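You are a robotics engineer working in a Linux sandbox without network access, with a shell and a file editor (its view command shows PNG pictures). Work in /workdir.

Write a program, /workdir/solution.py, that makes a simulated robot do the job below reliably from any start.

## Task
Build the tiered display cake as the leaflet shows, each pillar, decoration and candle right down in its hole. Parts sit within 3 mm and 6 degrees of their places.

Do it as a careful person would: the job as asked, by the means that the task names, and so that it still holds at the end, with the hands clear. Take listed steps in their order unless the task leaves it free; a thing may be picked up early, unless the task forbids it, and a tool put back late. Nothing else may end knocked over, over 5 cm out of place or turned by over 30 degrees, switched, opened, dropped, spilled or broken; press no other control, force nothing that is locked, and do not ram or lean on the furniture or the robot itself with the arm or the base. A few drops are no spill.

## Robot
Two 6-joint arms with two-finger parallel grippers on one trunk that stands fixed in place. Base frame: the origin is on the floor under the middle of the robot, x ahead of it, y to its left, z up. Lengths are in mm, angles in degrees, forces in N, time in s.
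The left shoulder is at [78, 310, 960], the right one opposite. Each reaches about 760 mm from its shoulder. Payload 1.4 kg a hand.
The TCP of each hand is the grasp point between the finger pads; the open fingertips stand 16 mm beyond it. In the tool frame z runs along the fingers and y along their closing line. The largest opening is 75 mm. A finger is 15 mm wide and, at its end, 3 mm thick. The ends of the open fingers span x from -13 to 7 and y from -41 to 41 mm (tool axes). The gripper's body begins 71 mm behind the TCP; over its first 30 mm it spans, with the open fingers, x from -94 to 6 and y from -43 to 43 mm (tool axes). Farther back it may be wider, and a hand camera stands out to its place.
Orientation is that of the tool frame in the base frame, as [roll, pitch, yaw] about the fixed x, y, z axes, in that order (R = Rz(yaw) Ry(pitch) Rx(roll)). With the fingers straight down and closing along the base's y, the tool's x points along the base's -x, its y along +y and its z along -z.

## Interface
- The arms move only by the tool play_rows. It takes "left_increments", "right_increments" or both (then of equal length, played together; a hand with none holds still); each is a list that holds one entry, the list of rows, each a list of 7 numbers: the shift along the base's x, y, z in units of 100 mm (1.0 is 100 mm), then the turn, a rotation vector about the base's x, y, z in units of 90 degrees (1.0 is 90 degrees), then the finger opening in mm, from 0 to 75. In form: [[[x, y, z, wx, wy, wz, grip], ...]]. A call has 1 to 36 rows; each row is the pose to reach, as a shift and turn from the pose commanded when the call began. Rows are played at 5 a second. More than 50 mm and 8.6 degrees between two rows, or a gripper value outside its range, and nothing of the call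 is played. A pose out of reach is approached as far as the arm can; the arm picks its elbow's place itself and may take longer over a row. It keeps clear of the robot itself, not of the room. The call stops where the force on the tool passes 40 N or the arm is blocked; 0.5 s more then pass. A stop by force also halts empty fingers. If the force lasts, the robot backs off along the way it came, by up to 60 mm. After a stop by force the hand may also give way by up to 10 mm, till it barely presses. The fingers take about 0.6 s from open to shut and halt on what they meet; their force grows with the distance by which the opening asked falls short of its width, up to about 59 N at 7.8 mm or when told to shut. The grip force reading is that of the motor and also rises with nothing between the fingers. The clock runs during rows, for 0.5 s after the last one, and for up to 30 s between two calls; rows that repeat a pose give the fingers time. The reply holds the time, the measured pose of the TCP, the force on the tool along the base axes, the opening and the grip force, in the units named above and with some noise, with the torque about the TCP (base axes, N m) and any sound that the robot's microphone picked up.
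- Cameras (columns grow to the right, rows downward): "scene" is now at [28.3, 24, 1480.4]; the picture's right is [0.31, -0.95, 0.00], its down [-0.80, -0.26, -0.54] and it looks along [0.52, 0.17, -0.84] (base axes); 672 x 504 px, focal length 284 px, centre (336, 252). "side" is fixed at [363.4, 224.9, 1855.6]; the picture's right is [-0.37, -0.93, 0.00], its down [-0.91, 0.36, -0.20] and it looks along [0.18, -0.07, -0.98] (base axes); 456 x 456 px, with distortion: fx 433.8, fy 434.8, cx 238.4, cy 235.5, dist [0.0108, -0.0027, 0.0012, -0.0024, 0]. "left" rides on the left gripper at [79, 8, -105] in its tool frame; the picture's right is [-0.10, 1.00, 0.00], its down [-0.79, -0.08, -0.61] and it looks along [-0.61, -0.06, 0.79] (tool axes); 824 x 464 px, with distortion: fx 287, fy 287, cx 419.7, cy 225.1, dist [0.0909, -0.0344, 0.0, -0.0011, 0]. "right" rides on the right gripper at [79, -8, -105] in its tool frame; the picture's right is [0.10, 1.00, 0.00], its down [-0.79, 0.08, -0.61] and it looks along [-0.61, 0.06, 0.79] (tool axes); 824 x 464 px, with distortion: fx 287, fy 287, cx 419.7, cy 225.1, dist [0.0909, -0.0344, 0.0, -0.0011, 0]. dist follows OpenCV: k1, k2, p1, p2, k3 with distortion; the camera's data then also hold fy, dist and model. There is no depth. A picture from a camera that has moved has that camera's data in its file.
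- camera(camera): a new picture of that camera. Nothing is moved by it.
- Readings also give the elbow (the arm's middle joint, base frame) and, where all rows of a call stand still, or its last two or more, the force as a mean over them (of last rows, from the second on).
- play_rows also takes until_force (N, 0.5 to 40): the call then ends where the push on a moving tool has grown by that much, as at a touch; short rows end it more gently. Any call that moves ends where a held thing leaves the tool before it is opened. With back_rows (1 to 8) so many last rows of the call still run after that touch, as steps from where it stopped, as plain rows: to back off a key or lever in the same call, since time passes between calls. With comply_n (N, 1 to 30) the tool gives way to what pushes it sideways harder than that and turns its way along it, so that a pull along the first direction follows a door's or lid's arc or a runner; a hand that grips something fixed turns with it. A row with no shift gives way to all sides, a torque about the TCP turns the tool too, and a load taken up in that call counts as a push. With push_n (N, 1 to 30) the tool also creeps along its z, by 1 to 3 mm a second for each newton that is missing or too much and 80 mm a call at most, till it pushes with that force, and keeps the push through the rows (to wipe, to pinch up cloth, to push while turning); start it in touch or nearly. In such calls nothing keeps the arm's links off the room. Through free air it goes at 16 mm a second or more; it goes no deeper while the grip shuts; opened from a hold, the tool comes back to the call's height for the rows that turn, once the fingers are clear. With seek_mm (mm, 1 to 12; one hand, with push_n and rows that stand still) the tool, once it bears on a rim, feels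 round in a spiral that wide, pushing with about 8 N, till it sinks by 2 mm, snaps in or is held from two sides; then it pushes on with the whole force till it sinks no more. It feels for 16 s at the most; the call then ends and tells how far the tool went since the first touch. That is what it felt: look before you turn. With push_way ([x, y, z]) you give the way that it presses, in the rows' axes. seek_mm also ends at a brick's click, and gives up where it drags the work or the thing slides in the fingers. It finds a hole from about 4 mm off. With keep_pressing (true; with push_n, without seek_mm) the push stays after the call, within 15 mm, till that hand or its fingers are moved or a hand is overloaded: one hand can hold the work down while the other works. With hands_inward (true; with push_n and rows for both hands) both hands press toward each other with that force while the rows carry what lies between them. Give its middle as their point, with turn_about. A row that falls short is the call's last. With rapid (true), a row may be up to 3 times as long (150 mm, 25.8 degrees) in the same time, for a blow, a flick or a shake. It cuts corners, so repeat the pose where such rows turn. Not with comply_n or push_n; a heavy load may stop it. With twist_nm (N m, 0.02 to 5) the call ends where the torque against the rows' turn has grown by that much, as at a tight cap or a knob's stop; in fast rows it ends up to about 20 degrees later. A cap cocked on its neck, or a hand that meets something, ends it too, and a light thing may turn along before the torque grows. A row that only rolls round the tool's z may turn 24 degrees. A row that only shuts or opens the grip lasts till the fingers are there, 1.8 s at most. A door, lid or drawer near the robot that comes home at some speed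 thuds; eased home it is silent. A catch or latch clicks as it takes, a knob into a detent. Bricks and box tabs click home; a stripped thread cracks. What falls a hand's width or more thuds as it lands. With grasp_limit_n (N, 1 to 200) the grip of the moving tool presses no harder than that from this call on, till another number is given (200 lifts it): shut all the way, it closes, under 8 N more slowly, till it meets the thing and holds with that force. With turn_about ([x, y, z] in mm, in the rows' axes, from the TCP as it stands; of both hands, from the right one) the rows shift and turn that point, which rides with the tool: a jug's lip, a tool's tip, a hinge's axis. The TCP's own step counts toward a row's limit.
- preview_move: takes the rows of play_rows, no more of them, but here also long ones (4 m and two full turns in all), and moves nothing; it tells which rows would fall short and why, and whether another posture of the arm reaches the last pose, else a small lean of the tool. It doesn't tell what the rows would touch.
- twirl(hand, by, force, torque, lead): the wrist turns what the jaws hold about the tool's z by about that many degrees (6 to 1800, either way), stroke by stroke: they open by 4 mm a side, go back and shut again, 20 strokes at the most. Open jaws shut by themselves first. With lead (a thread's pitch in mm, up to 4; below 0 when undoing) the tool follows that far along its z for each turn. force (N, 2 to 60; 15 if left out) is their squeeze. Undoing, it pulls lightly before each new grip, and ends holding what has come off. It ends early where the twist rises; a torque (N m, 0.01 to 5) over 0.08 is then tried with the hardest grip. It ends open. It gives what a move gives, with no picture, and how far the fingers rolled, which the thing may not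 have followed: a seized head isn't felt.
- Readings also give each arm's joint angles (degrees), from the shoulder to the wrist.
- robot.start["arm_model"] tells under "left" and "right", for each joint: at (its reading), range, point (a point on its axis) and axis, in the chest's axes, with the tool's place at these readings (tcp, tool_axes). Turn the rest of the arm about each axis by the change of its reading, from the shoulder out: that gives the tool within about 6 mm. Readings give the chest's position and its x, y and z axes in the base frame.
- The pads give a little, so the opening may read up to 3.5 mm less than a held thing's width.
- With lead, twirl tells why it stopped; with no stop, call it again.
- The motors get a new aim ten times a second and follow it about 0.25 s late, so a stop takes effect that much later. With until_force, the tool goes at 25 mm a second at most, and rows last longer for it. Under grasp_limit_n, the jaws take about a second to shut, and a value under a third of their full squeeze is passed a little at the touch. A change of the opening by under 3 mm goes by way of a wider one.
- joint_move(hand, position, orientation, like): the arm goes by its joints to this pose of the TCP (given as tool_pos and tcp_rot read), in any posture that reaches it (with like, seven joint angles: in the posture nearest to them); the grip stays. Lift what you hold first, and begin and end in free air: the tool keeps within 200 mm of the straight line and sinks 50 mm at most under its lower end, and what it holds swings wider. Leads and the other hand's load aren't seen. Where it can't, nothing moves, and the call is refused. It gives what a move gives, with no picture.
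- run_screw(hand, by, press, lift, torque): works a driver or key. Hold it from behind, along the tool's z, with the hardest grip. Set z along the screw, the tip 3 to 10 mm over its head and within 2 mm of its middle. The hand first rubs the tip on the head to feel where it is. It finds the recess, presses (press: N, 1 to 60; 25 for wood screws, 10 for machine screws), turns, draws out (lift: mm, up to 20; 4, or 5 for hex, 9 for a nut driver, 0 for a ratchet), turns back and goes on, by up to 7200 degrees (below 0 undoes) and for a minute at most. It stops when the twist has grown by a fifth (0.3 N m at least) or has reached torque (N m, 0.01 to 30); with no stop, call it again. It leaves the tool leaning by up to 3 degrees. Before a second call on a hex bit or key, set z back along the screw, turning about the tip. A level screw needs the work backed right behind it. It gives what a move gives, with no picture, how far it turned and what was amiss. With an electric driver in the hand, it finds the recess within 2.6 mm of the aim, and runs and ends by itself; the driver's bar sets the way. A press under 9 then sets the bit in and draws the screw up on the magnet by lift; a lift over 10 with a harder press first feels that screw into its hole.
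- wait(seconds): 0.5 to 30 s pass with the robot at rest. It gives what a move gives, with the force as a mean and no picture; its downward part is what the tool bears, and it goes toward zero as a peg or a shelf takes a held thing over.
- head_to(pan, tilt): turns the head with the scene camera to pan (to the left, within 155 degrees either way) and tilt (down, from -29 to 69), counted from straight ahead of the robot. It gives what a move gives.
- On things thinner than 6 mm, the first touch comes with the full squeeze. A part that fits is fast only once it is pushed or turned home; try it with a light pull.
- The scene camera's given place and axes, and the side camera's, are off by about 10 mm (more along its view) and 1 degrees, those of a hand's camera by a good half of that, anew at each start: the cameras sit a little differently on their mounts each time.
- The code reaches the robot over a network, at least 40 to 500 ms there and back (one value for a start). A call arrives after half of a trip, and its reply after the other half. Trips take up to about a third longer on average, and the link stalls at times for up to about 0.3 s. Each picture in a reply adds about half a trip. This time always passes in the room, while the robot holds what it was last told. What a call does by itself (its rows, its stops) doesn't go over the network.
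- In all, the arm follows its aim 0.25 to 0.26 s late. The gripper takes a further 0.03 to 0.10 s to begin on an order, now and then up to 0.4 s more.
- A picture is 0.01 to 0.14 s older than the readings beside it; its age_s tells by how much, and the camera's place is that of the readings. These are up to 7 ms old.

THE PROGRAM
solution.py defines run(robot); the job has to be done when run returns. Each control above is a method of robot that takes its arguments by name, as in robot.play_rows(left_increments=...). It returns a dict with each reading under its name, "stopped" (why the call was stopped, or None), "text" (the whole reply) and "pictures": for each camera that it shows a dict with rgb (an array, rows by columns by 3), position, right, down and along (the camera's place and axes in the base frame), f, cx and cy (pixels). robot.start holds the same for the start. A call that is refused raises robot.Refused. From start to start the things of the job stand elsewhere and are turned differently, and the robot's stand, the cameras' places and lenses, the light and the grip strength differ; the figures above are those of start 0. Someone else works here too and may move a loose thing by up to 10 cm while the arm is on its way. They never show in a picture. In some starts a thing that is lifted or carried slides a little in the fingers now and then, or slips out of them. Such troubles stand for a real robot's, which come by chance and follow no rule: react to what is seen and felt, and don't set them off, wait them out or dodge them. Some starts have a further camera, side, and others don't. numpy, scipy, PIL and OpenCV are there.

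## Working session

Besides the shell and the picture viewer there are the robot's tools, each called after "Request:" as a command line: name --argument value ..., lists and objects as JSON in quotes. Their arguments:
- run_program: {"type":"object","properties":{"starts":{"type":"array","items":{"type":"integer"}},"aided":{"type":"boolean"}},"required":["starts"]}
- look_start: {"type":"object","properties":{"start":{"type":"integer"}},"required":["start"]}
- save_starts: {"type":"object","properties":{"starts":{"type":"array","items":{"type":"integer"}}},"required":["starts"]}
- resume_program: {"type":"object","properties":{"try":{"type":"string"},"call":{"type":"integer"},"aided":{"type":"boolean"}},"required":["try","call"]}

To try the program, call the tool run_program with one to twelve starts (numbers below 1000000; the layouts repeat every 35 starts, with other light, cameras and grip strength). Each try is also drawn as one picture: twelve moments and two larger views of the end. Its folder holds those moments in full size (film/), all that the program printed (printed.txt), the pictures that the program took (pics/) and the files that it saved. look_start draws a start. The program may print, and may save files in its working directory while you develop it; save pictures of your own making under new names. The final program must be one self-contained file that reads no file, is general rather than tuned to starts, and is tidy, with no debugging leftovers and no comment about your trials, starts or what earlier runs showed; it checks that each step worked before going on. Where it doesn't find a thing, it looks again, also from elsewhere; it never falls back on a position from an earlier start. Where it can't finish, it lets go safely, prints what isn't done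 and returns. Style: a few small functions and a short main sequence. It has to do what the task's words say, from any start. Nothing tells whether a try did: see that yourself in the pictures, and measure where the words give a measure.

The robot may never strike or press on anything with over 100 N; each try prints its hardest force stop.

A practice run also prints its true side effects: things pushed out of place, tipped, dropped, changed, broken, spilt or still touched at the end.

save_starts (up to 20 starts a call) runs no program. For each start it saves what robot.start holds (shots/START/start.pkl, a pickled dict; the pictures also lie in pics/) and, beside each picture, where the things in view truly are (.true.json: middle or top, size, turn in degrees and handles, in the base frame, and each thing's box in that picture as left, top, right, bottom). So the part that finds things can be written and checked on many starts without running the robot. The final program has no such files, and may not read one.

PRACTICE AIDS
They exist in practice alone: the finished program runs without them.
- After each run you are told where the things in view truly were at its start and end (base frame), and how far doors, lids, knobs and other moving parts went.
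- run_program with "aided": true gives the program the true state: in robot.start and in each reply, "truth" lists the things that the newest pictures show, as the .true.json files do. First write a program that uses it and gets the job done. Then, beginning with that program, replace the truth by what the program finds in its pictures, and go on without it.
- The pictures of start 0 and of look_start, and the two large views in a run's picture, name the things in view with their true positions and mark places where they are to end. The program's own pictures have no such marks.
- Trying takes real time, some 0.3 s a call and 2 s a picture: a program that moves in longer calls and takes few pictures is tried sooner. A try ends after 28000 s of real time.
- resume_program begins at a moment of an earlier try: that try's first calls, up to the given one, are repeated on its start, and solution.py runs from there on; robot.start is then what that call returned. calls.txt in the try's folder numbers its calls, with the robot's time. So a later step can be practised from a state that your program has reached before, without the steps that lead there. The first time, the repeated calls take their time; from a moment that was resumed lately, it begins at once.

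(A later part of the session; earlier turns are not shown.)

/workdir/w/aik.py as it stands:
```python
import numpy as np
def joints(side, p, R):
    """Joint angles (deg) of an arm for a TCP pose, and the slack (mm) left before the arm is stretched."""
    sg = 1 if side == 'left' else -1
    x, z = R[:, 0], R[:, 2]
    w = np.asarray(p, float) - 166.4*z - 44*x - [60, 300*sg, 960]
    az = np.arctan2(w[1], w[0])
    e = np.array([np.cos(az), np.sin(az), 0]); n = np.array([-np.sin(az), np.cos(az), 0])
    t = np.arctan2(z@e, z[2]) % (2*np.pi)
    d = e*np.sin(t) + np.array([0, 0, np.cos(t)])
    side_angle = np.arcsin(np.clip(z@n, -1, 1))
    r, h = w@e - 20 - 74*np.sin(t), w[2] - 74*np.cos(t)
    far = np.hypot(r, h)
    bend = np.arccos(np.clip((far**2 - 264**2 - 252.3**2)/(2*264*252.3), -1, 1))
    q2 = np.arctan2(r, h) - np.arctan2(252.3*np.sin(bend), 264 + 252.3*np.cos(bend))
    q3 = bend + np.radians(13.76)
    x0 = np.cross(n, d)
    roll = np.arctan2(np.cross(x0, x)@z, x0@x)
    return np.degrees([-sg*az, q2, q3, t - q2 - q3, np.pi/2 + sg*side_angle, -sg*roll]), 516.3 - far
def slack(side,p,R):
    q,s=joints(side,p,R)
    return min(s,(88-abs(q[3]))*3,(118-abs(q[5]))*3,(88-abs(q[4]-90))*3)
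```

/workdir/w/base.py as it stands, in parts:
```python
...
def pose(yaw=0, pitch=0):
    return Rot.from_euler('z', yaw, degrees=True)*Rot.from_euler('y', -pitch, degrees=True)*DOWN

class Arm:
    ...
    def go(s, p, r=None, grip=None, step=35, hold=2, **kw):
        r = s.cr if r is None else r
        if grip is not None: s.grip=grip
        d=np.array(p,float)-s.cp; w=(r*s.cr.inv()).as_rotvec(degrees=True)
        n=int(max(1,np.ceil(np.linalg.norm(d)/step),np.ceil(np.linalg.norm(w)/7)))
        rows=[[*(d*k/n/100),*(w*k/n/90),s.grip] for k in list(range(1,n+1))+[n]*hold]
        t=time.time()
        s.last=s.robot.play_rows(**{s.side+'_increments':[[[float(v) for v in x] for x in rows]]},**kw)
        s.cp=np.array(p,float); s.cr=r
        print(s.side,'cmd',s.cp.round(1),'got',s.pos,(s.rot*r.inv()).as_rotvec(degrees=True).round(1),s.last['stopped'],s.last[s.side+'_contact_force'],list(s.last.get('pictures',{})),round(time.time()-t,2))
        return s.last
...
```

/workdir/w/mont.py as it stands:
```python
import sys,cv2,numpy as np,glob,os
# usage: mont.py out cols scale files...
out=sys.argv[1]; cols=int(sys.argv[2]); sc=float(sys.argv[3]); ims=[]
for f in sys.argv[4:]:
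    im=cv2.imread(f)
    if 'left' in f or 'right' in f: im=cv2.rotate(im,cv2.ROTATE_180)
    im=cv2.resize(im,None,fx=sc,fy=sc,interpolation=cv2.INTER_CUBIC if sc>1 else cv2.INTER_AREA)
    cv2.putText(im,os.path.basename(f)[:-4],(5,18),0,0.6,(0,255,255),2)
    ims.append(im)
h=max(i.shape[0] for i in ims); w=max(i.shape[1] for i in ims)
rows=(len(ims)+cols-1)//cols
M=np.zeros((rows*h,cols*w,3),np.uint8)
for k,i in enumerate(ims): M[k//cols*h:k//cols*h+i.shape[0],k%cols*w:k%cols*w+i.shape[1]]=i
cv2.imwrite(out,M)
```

View /workdir/w/a.png

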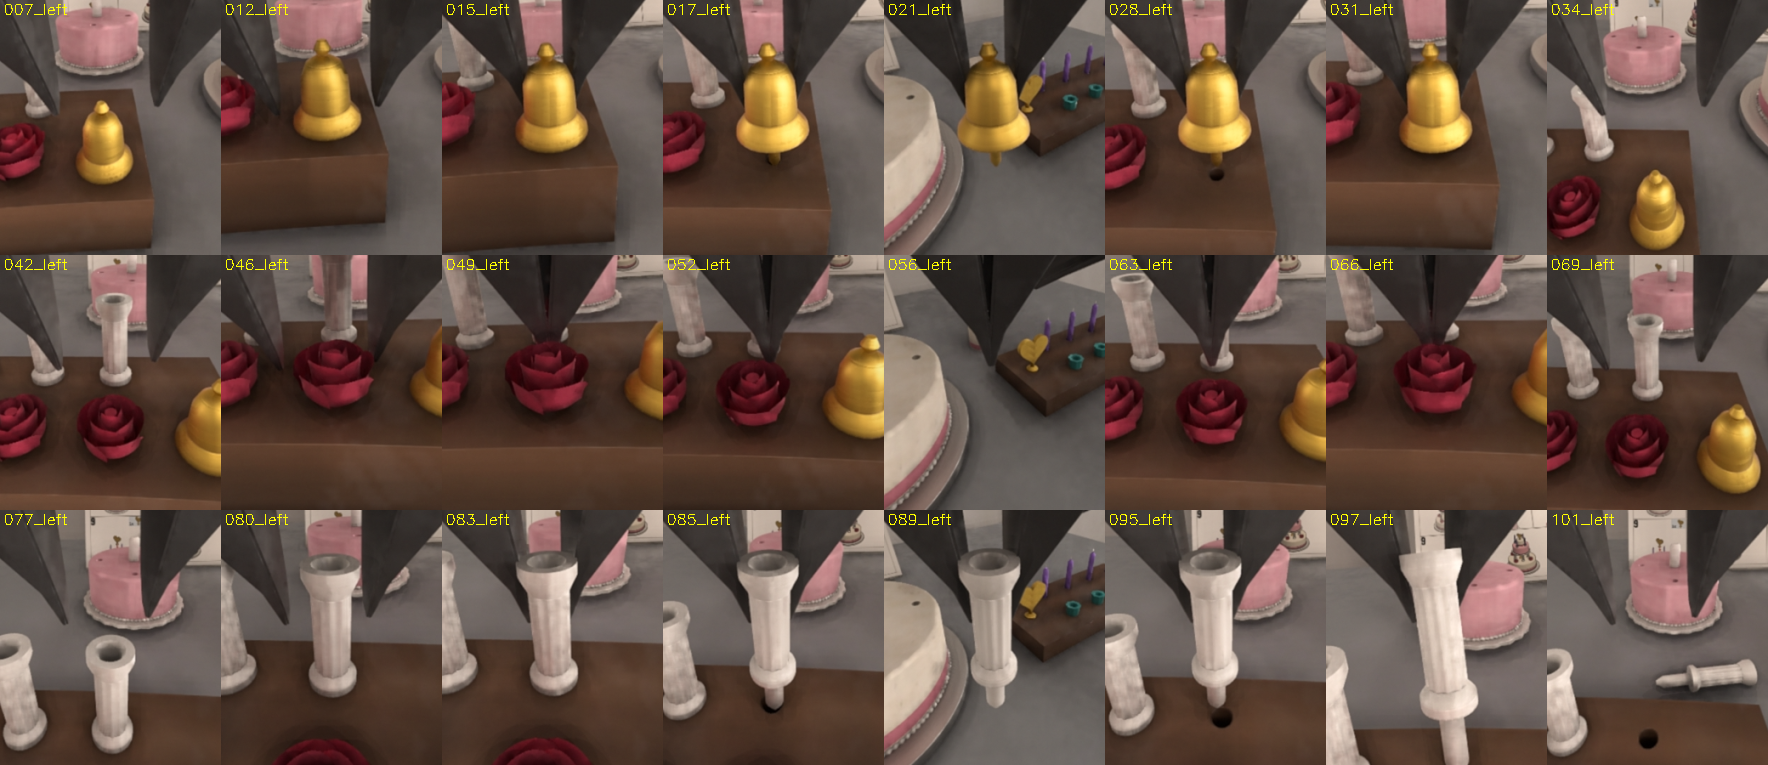

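View /workdir/w/b.png

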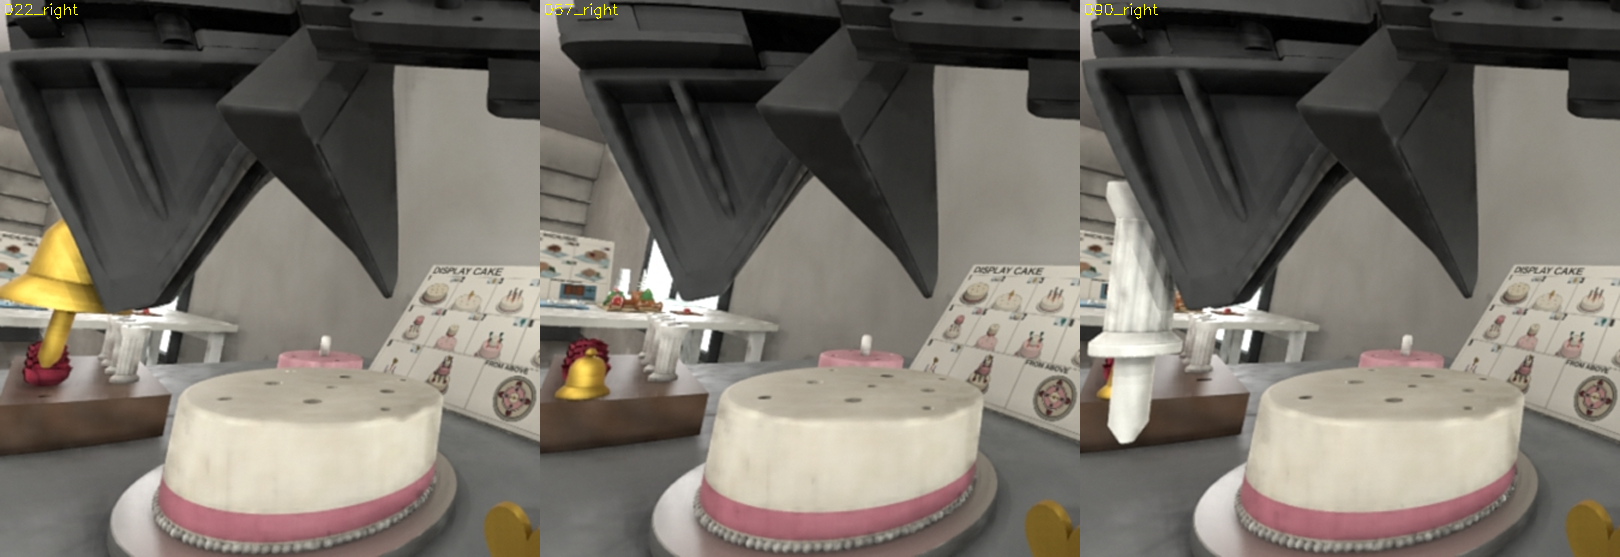

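```bash
cd /workdir; cat w/base.py w/aik.py > solution.py; cat >> solution.py <<'E'
def run(robot):
    L=Arm(robot,'left'); R=Arm(robot,'right')
    log=[]
    def cam(*c):
        for x in c:
            p=robot.camera(camera=x)['pictures'][x]
            log.append(dict(pic=p,side=x,rep={k:v for k,v in last[0].items() if k not in('pictures','text','truth')}))
    last=[None]
    def go(a,*p,**k): last[0]=a.go(*p,**k)
    for a,p in ((L,[520,450,1100]),(R,[520,-330,1100])):
        go(a,p,pose(0,70))
        for g in (75,60,45,30,15,0):
            go(a,p,grip=g,hold=4); cam(a.side)
    go(R,[470,-120,1000],pose(35,55))
    go(L,[420,130,1030],pose(0,35)); cam('right')
    go(L,[470,130,1030],pose(0,35),grip=75); cam('right')
    go(L,[470,130,1000],pose(-60,35)); cam('right')
    go(L,[470,150,1030],pose(30,45)); cam('right')
    pickle.dump(log,open('log.pkl','wb'))
E
```

```text
(no output)
```

Request:
run_program --starts '[0,6,9]'

```text
start 0: the program ran to its end; ended at 54 s after 35 calls; force stops 0; side effects: none; picture: runs/009_start0/film.png
truly, at the start (base frame, mm): large cake tier middle [548.0, 180.0, 781.0], turned -94.0 degrees; cake pillar middle [504.0, 609.0, 796.0], turned -92.0 degrees; sugar rose middle [448.0, 611.0, 781.0], turned -92.0 degrees; candle holder middle [478.0, -231.0, 765.0], turned -91.0 degrees; cake candle middle [534.0, -232.0, 780.0], turned -91.0 degrees; cake pillar middle [503.0, 559.0, 796.0], turned -92.0 degrees; sugar rose middle [447.0, 561.0, 781.0], turned -92.0 degrees; candle holder middle [479.0, -181.0, 765.0], turned -91.0 degrees; cake candle middle [535.0, -182.0, 780.0], turned -91.0 degrees; cake pillar middle [501.0, 509.0, 796.0], turned -92.0 degrees; sugar rose middle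 [445.0, 511.0, 781.0], turned -92.0 degrees; candle holder middle [480.0, -131.0, 765.0], turned -91.0 degrees; cake candle middle [536.0, -132.0, 780.0], turned -91.0 degrees; cake pillar middle [500.0, 459.0, 796.0], turned -92.0 degrees; sugar rose middle [444.0, 461.0, 781.0], turned -92.0 degrees; candle holder middle [481.0, -81.0, 765.0], turned -91.0 degrees
truly, at the end (base frame, mm): large cake tier middle [548.0, 180.0, 781.0], turned -94.0 degrees; cake pillar middle [504.0, 609.0, 796.0], turned -92.0 degrees; sugar rose middle [448.0, 611.0, 781.0], turned -92.0 degrees; candle holder middle [478.0, -231.0, 765.0], turned -91.0 degrees; cake candle middle [534.0, -232.0, 780.0], turned -91.0 degrees; cake pillar middle [503.0, 559.0, 796.0], turned -92.0 degrees; sugar rose middle [447.0, 561.0, 781.0], turned -92.0 degrees; candle holder middle [479.0, -181.0, 765.0], turned -91.0 degrees; cake candle middle [535.0, -182.0, 780.0], turned -91.0 degrees; cake pillar middle [501.0, 509.0, 796.0], turned -92.0 degrees; sugar rose middle [445.0, 511.0, 781.0], turned -92.0 degrees; candle holder middle [480.0, -131.0, 765.0], turned -91.0 degrees; cake candle middle [536.0, -132.0, 780.0], turned -91.0 degrees; cake pillar middle [500.0, 459.0, 796.0], turned -92.0 degrees; sugar rose middle [444.0, 461.0, 781.0], turned -92.0 degrees; candle holder middle [481.0, -81.0, 765.0], turned -91.0 degrees
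left cmd [ 520.  450. 1100.] got [ 518.2  451.2 1106.9] [ 0.8 -0.4  0.6] None [0.2, 0.9, 2.2] [] 1.26
left cmd [ 520.  450. 1100.] got [ 518.2  451.1 1106.6] [ 0.7 -0.4  0.6] None [1.4, 1.3, 2.9] [] 0.73
left cmd [ 520.  450. 1100.] got [ 518.2  451.  1106.6] [ 0.7 -0.4  0.6] None [-1.4, 0.5, 1.2] [] 0.98
left cmd [ 520.  450. 1100.] got [ 518.2  450.9 1106.3] [ 0.7 -0.3  0.6] None [0.1, -0.3, 1.7] [] 1.11
left cmd [ 520.  450. 1100.] got [ 518.2  450.8 1105.8] [ 0.7 -0.3  0.5] None [-0.9, 0.6, 2.5] [] 0.99
left cmd [ 520.  450. 1100.] got [ 518.2  450.7 1105.7] [ 0.7 -0.3  0.5] None [-0.3, -0.4, 1.7] [] 1.16
left cmd [ 520.  450. 1100.] got [ 518.2  450.5 1105.5] [ 0.6 -0.3  0.5] None [-1.3, -0.5, 1.1] [] 1.05
right cmd [ 520. -330. 1100.] got [ 518.8 -328.  1107.2] [ 0.4 -0.5 -0.5] None [-0.1, 0.7, 0.7] [] 1.31
right cmd [ 520. -330. 1100.] got [ 518.8 -328.2 1107. ] [ 0.4 -0.5 -0.6] None [-0.4, 1.2, 1.6] [] 0.9
right cmd [ 520. -330. 1100.] got [ 518.9 -328.4 1106.7] [ 0.1 -0.6 -0.3] None [1.4, 0.5, 2.5] [] 0.99
right cmd [ 520. -330. 1100.] got [ 518.8 -328.4 1106.5] [ 0.1 -0.5 -0.2] None [-0.5, 1.3, 1.0] [] 1.14
right cmd [ 520. -330. 1100.] got [ 519.  -328.7 1106.1] [ 0.1 -0.4 -0.2] None [-0.9, 0.7, 0.4] [] 0.89
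right cmd [ 520. -330. 1100.] got [ 518.9 -328.  1105.7] [ 0.2 -0.4 -0. ] None [-2.5, 2.2, -0.2] [] 0.71
right cmd [ 520. -330. 1100.] got [ 519.  -328.1 1105.6] [ 0.2 -0.4 -0. ] None [-1.0, 0.9, -0.1] [] 1.03
right cmd [ 470. -120. 1000.] got [ 469.6 -121.8  999.4] [ 0.2 -0.2 -0.7] None [-3.6, -1.6, -1.9] [] 1.11
left cmd [ 420.  130. 1030.] got [ 418.6  130.9 1028.3] [-0.7 -0.4 -0.4] None [-4.0, 2.5, -2.6] [] 1.29
left cmd [ 470.  130. 1030.] got [ 468.3  130.2 1030.9] [-0.1 -0.6  0. ] None [-4.7, 2.5, -3.5] [] 0.94
left cmd [ 470.  130. 1000.] got [ 468.4  130.6 1001.6] [ 0.1 -0.2  0.2] None [-5.2, 0.8, -3.1] [] 1.11
left cmd [ 470.  150. 1030.] got [ 468.8  149.9 1031.2] [-0.4  0.1 -0.3] None [-4.3, 4.2, -2.6] [] 1.49

start 6: the program ran to its end; ended at 57 s after 35 calls; force stops 0; side effects: none; picture: runs/009_start6/film.png
truly, at the start (base frame, mm): large cake tier middle [607.0, 187.0, 781.0], turned -88.0 degrees; cake pillar middle [452.0, 592.0, 796.0], turned -90.0 degrees; sugar rose middle [396.0, 591.0, 781.0], turned -90.0 degrees; candle holder middle [441.0, -240.0, 765.0], turned -97.0 degrees; cake candle middle [497.0, -246.0, 780.0], turned -97.0 degrees; cake pillar middle [453.0, 542.0, 796.0], turned -90.0 degrees; sugar rose middle [397.0, 541.0, 781.0], turned -90.0 degrees; candle holder middle [447.0, -190.0, 765.0], turned -97.0 degrees; cake candle middle [503.0, -197.0, 780.0], turned -97.0 degrees; cake pillar middle [453.0, 492.0, 796.0], turned -90.0 degrees; sugar rose middle [397.0, 491.0, 781.0], turned -90.0 degrees; candle holder middle [453.0, -140.0, 765.0], turned -97.0 degrees; cake candle middle [509.0, -147.0, 780.0], turned -97.0 degrees; cake pillar middle [453.0, 442.0, 796.0], turned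 -90.0 degrees; sugar rose middle [397.0, 441.0, 781.0], turned -90.0 degrees; candle holder middle [459.0, -91.0, 765.0], turned -97.0 degrees
truly, at the end (base frame, mm): large cake tier middle [607.0, 187.0, 781.0], turned -88.0 degrees; cake pillar middle [452.0, 592.0, 796.0], turned -90.0 degrees; sugar rose middle [396.0, 591.0, 781.0], turned -90.0 degrees; candle holder middle [441.0, -240.0, 765.0], turned -97.0 degrees; cake candle middle [497.0, -246.0, 780.0], turned -97.0 degrees; cake pillar middle [453.0, 542.0, 796.0], turned -90.0 degrees; sugar rose middle [397.0, 541.0, 781.0], turned -90.0 degrees; candle holder middle [447.0, -190.0, 765.0], turned -97.0 degrees; cake candle middle [503.0, -197.0, 780.0], turned -97.0 degrees; cake pillar middle [453.0, 492.0, 796.0], turned -90.0 degrees; sugar rose middle [397.0, 491.0, 781.0], turned -90.0 degrees; candle holder middle [453.0, -140.0, 765.0], turned -97.0 degrees; cake candle middle [509.0, -147.0, 780.0], turned -97.0 degrees; cake pillar middle [453.0, 442.0, 796.0], turned -90.0 degrees; sugar rose middle [397.0, 441.0, 781.0], turned -90.0 degrees; candle holder middle [459.0, -91.0, 765.0], turned -97.0 degrees
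left cmd [ 520.  450. 1100.] got [ 516.8  451.6 1108.4] [ 0.8 -0.7  0.5] None [-0.7, -0.1, 2.8] [] 1.73
left cmd [ 520.  450. 1100.] got [ 516.8  451.5 1108.1] [ 0.8 -0.7  0.5] None [-0.7, 0.9, 2.4] [] 0.95
left cmd [ 520.  450. 1100.] got [ 517.5  451.9 1106. ] [ 0.7 -0.4  0.5] None [-0.7, 0.5, 1.4] [] 1.1
left cmd [ 520.  450. 1100.] got [ 517.6  451.8 1105.8] [ 0.6 -0.4  0.4] None [-1.1, 0.3, 0.7] [] 1.04
left cmd [ 520.  450. 1100.] got [ 517.6  451.7 1105.5] [ 0.6 -0.4  0.4] None [-0.5, -0.6, 1.2] [] 0.9
left cmd [ 520.  450. 1100.] got [ 517.5  451.4 1105.4] [ 0.6 -0.4  0.4] None [-1.7, 0.6, -1.0] [] 1.24
left cmd [ 520.  450. 1100.] got [ 517.5  451.3 1105.3] [ 0.6 -0.3  0.4] None [-2.6, -0.6, -0.6] [] 1.18
right cmd [ 520. -330. 1100.] got [ 518.2 -328.8 1106.4] [ 0.4 -0.3 -0.1] None [-0.6, 1.2, 1.0] [] 1.7
right cmd [ 520. -330. 1100.] got [ 518.2 -328.9 1106.2] [ 0.4 -0.3 -0.1] None [-1.8, 1.6, 0.8] [] 1.3
right cmd [ 520. -330. 1100.] got [ 518.6 -329.  1106. ] [ 0.2 -0.4 -0. ] None [-0.6, 0.5, 1.8] [] 1.14
right cmd [ 520. -330. 1100.] got [ 518.7 -329.3 1105.5] [ 0.2 -0.3 -0. ] None [-0.4, 0.8, 2.0] [] 1.18
right cmd [ 520. -330. 1100.] got [ 518.8 -329.  1104.8] [ 0.2 -0.3 -0. ] None [-0.7, 0.5, 1.9] [] 1.17
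right cmd [ 520. -330. 1100.] got [ 518.9 -329.3 1104.3] [ 0.2 -0.2 -0.1] None [-1.3, 0.8, 1.5] [] 1.46
right cmd [ 520. -330. 1100.] got [ 519.4 -329.2 1104.7] [ 0.2 -0.4 -0. ] None [-0.4, 0.1, 1.7] [] 1.1
right cmd [ 470. -120. 1000.] got [ 468.  -122.9  999.4] [ 0.4 -0.2 -0.8] None [-4.9, -1.7, -1.4] [] 1.51
left cmd [ 420.  130. 1030.] got [ 419.8  129.9 1029.5] [-0.3 -0.4 -0.4] None [-2.9, 3.4, -5.1] [] 1.99
left cmd [ 470.  130. 1030.] got [ 469.4  128.7 1031.7] [-0.4 -0.8  0.3] None [-5.8, 2.0, -4.0] [] 0.66
left cmd [ 470.  130. 1000.] got [ 468.7  129.6 1002.4] [ 0.  -0.5  0.5] None [-5.2, 0.9, -2.7] [] 1.19
left cmd [ 470.  150. 1030.] got [ 469.8  151.4 1030.7] [-0.3 -0.3 -0.5] None [-3.2, 3.2, -3.4] [] 2.18

start 9: the program ran to its end; ended at 43 s after 35 calls; force stops 0; side effects: none; picture: runs/009_start9/film.png
truly, at the start (base frame, mm): large cake tier middle [572.0, 154.0, 781.0], turned -95.0 degrees; cake pillar middle [488.0, 549.0, 796.0], turned -95.0 degrees; sugar rose middle [432.0, 554.0, 781.0], turned -95.0 degrees; candle holder middle [426.0, -228.0, 765.0], turned -92.0 degrees; cake candle middle [482.0, -230.0, 780.0], turned -92.0 degrees; cake pillar middle [484.0, 499.0, 796.0], turned -95.0 degrees; sugar rose middle [428.0, 504.0, 781.0], turned -95.0 degrees; candle holder middle [427.0, -178.0, 765.0], turned -92.0 degrees; cake candle middle [483.0, -180.0, 780.0], turned -92.0 degrees; cake pillar middle [479.0, 449.0, 796.0], turned -95.0 degrees; sugar rose middle [423.0, 454.0, 781.0], turned -95.0 degrees; candle holder middle [429.0, -128.0, 765.0], turned -92.0 degrees; cake candle middle [485.0, -130.0, 780.0], turned -92.0 degrees; cake pillar middle [475.0, 399.0, 796.0], turned -95.0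 degrees; sugar rose middle [419.0, 404.0, 781.0], turned -95.0 degrees; candle holder middle [430.0, -78.0, 765.0], turned -92.0 degrees
truly, at the end (base frame, mm): large cake tier middle [572.0, 154.0, 781.0], turned -95.0 degrees; cake pillar middle [488.0, 549.0, 796.0], turned -95.0 degrees; sugar rose middle [432.0, 554.0, 781.0], turned -95.0 degrees; candle holder middle [426.0, -228.0, 765.0], turned -92.0 degrees; cake candle middle [482.0, -230.0, 780.0], turned -92.0 degrees; cake pillar middle [484.0, 499.0, 796.0], turned -95.0 degrees; sugar rose middle [428.0, 504.0, 781.0], turned -95.0 degrees; candle holder middle [427.0, -178.0, 765.0], turned -92.0 degrees; cake candle middle [483.0, -180.0, 780.0], turned -92.0 degrees; cake pillar middle [479.0, 449.0, 796.0], turned -95.0 degrees; sugar rose middle [423.0, 454.0, 781.0], turned -95.0 degrees; candle holder middle [429.0, -128.0, 765.0], turned -92.0 degrees; cake candle middle [485.0, -130.0, 780.0], turned -92.0 degrees; cake pillar middle [475.0, 399.0, 796.0], turned -95.0 degrees; sugar rose middle [419.0, 404.0, 781.0], turned -95.0 degrees; candle holder middle [430.0, -78.0, 765.0], turned -92.0 degrees
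left cmd [ 520.  450. 1100.] got [ 516.5  453.  1105.8] [ 0.8 -0.7  0.7] None [-0.4, 1.4, 2.5] [] 1.76
left cmd [ 520.  450. 1100.] got [ 516.5  452.9 1105.5] [ 0.8 -0.6  0.8] None [-0.3, 0.6, 2.1] [] 0.79
left cmd [ 520.  450. 1100.] got [ 517.3  452.3 1103.2] [ 0.7 -0.4  0.6] None [-0.7, 0.0, 1.2] [] 0.94
left cmd [ 520.  450. 1100.] got [ 517.3  452.2 1103. ] [ 0.7 -0.4  0.6] None [-1.5, -0.2, 1.0] [] 0.95
left cmd [ 520.  450. 1100.] got [ 517.3  452.1 1102.9] [ 0.7 -0.3  0.6] None [-1.1, -0.5, 0.6] [] 0.95
left cmd [ 520.  450. 1100.] got [ 517.3  452.  1102.7] [ 0.6 -0.3  0.5] None [-0.6, -1.3, 1.0] [] 0.75
left cmd [ 520.  450. 1100.] got [ 517.4  451.9 1102.7] [ 0.6 -0.3  0.5] None [-0.5, 0.9, -0.2] [] 0.67
right cmd [ 520. -330. 1100.] got [ 517.8 -328.7 1107. ] [ 0.3 -0.4 -0.1] None [-0.4, 1.5, 2.1] [] 1.77
right cmd [ 520. -330. 1100.] got [ 517.7 -328.8 1106.9] [ 0.2 -0.4 -0.2] None [-0.7, 1.2, 1.3] [] 0.61
right cmd [ 520. -330. 1100.] got [ 517.7 -328.9 1106.7] [ 0.3 -0.4 -0.2] None [-0.9, 1.1, 1.2] [] 0.83
right cmd [ 520. -330. 1100.] got [ 517.7 -329.  1106.6] [ 0.3 -0.4 -0.2] None [-0.9, 0.5, 0.6] [] 0.81
right cmd [ 520. -330. 1100.] got [ 517.6 -329.3 1106.1] [ 0.3 -0.4 -0.1] None [-1.2, 0.4, 0.9] [] 0.9
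right cmd [ 520. -330. 1100.] got [ 517.6 -329.2 1106. ] [ 0.3 -0.3 -0.1] None [-1.6, -0.4, 0.6] [] 0.66
right cmd [ 520. -330. 1100.] got [ 517.9 -329.3 1105.4] [ 0.3 -0.3 -0.1] None [-1.2, 0.7, -0.2] [] 0.9
right cmd [ 470. -120. 1000.] got [ 470.4 -123.9 1002.8] [ 0.3 -0.3 -0.9] None [-4.5, -1.7, -2.0] [] 1.32
left cmd [ 420.  130. 1030.] got [ 419.3  132.8 1031.9] [-0.4 -0.3 -0.3] None [-2.8, 3.2, -2.5] [] 1.78
left cmd [ 470.  130. 1030.] got [ 469.4  131.  1034.1] [-0.2 -0.7  0.3] None [-4.6, 1.9, -3.1] [] 0.77
left cmd [ 470.  130. 1000.] got [ 468.1  129.3 1000.6] [ 0.2 -0.5  0.2] None [-5.0, 0.2, -2.8] [] 1.4
left cmd [ 470.  150. 1030.] got [ 468.3  150.4 1031.5] [-0.4 -0.1 -0.3] None [-3.8, 4.2, -2.9] [] 1.41
```

```bash
cd /workdir; sed -i 's/^        print(s.side,/        LOG(s.side,/' w/base.py; cat >> w/base.py <<'E'
def LOG(*a): print(*a,file=open('log.txt','a'))
E
f=(runs/009_start6/pics/*.png); g=(runs/009_start9/pics/*.png); python3 w/mont.py w/a.png 2 1 ${f[4]} ${g[10]} ${f[@]:16:4}
```

```text
(no output)
```

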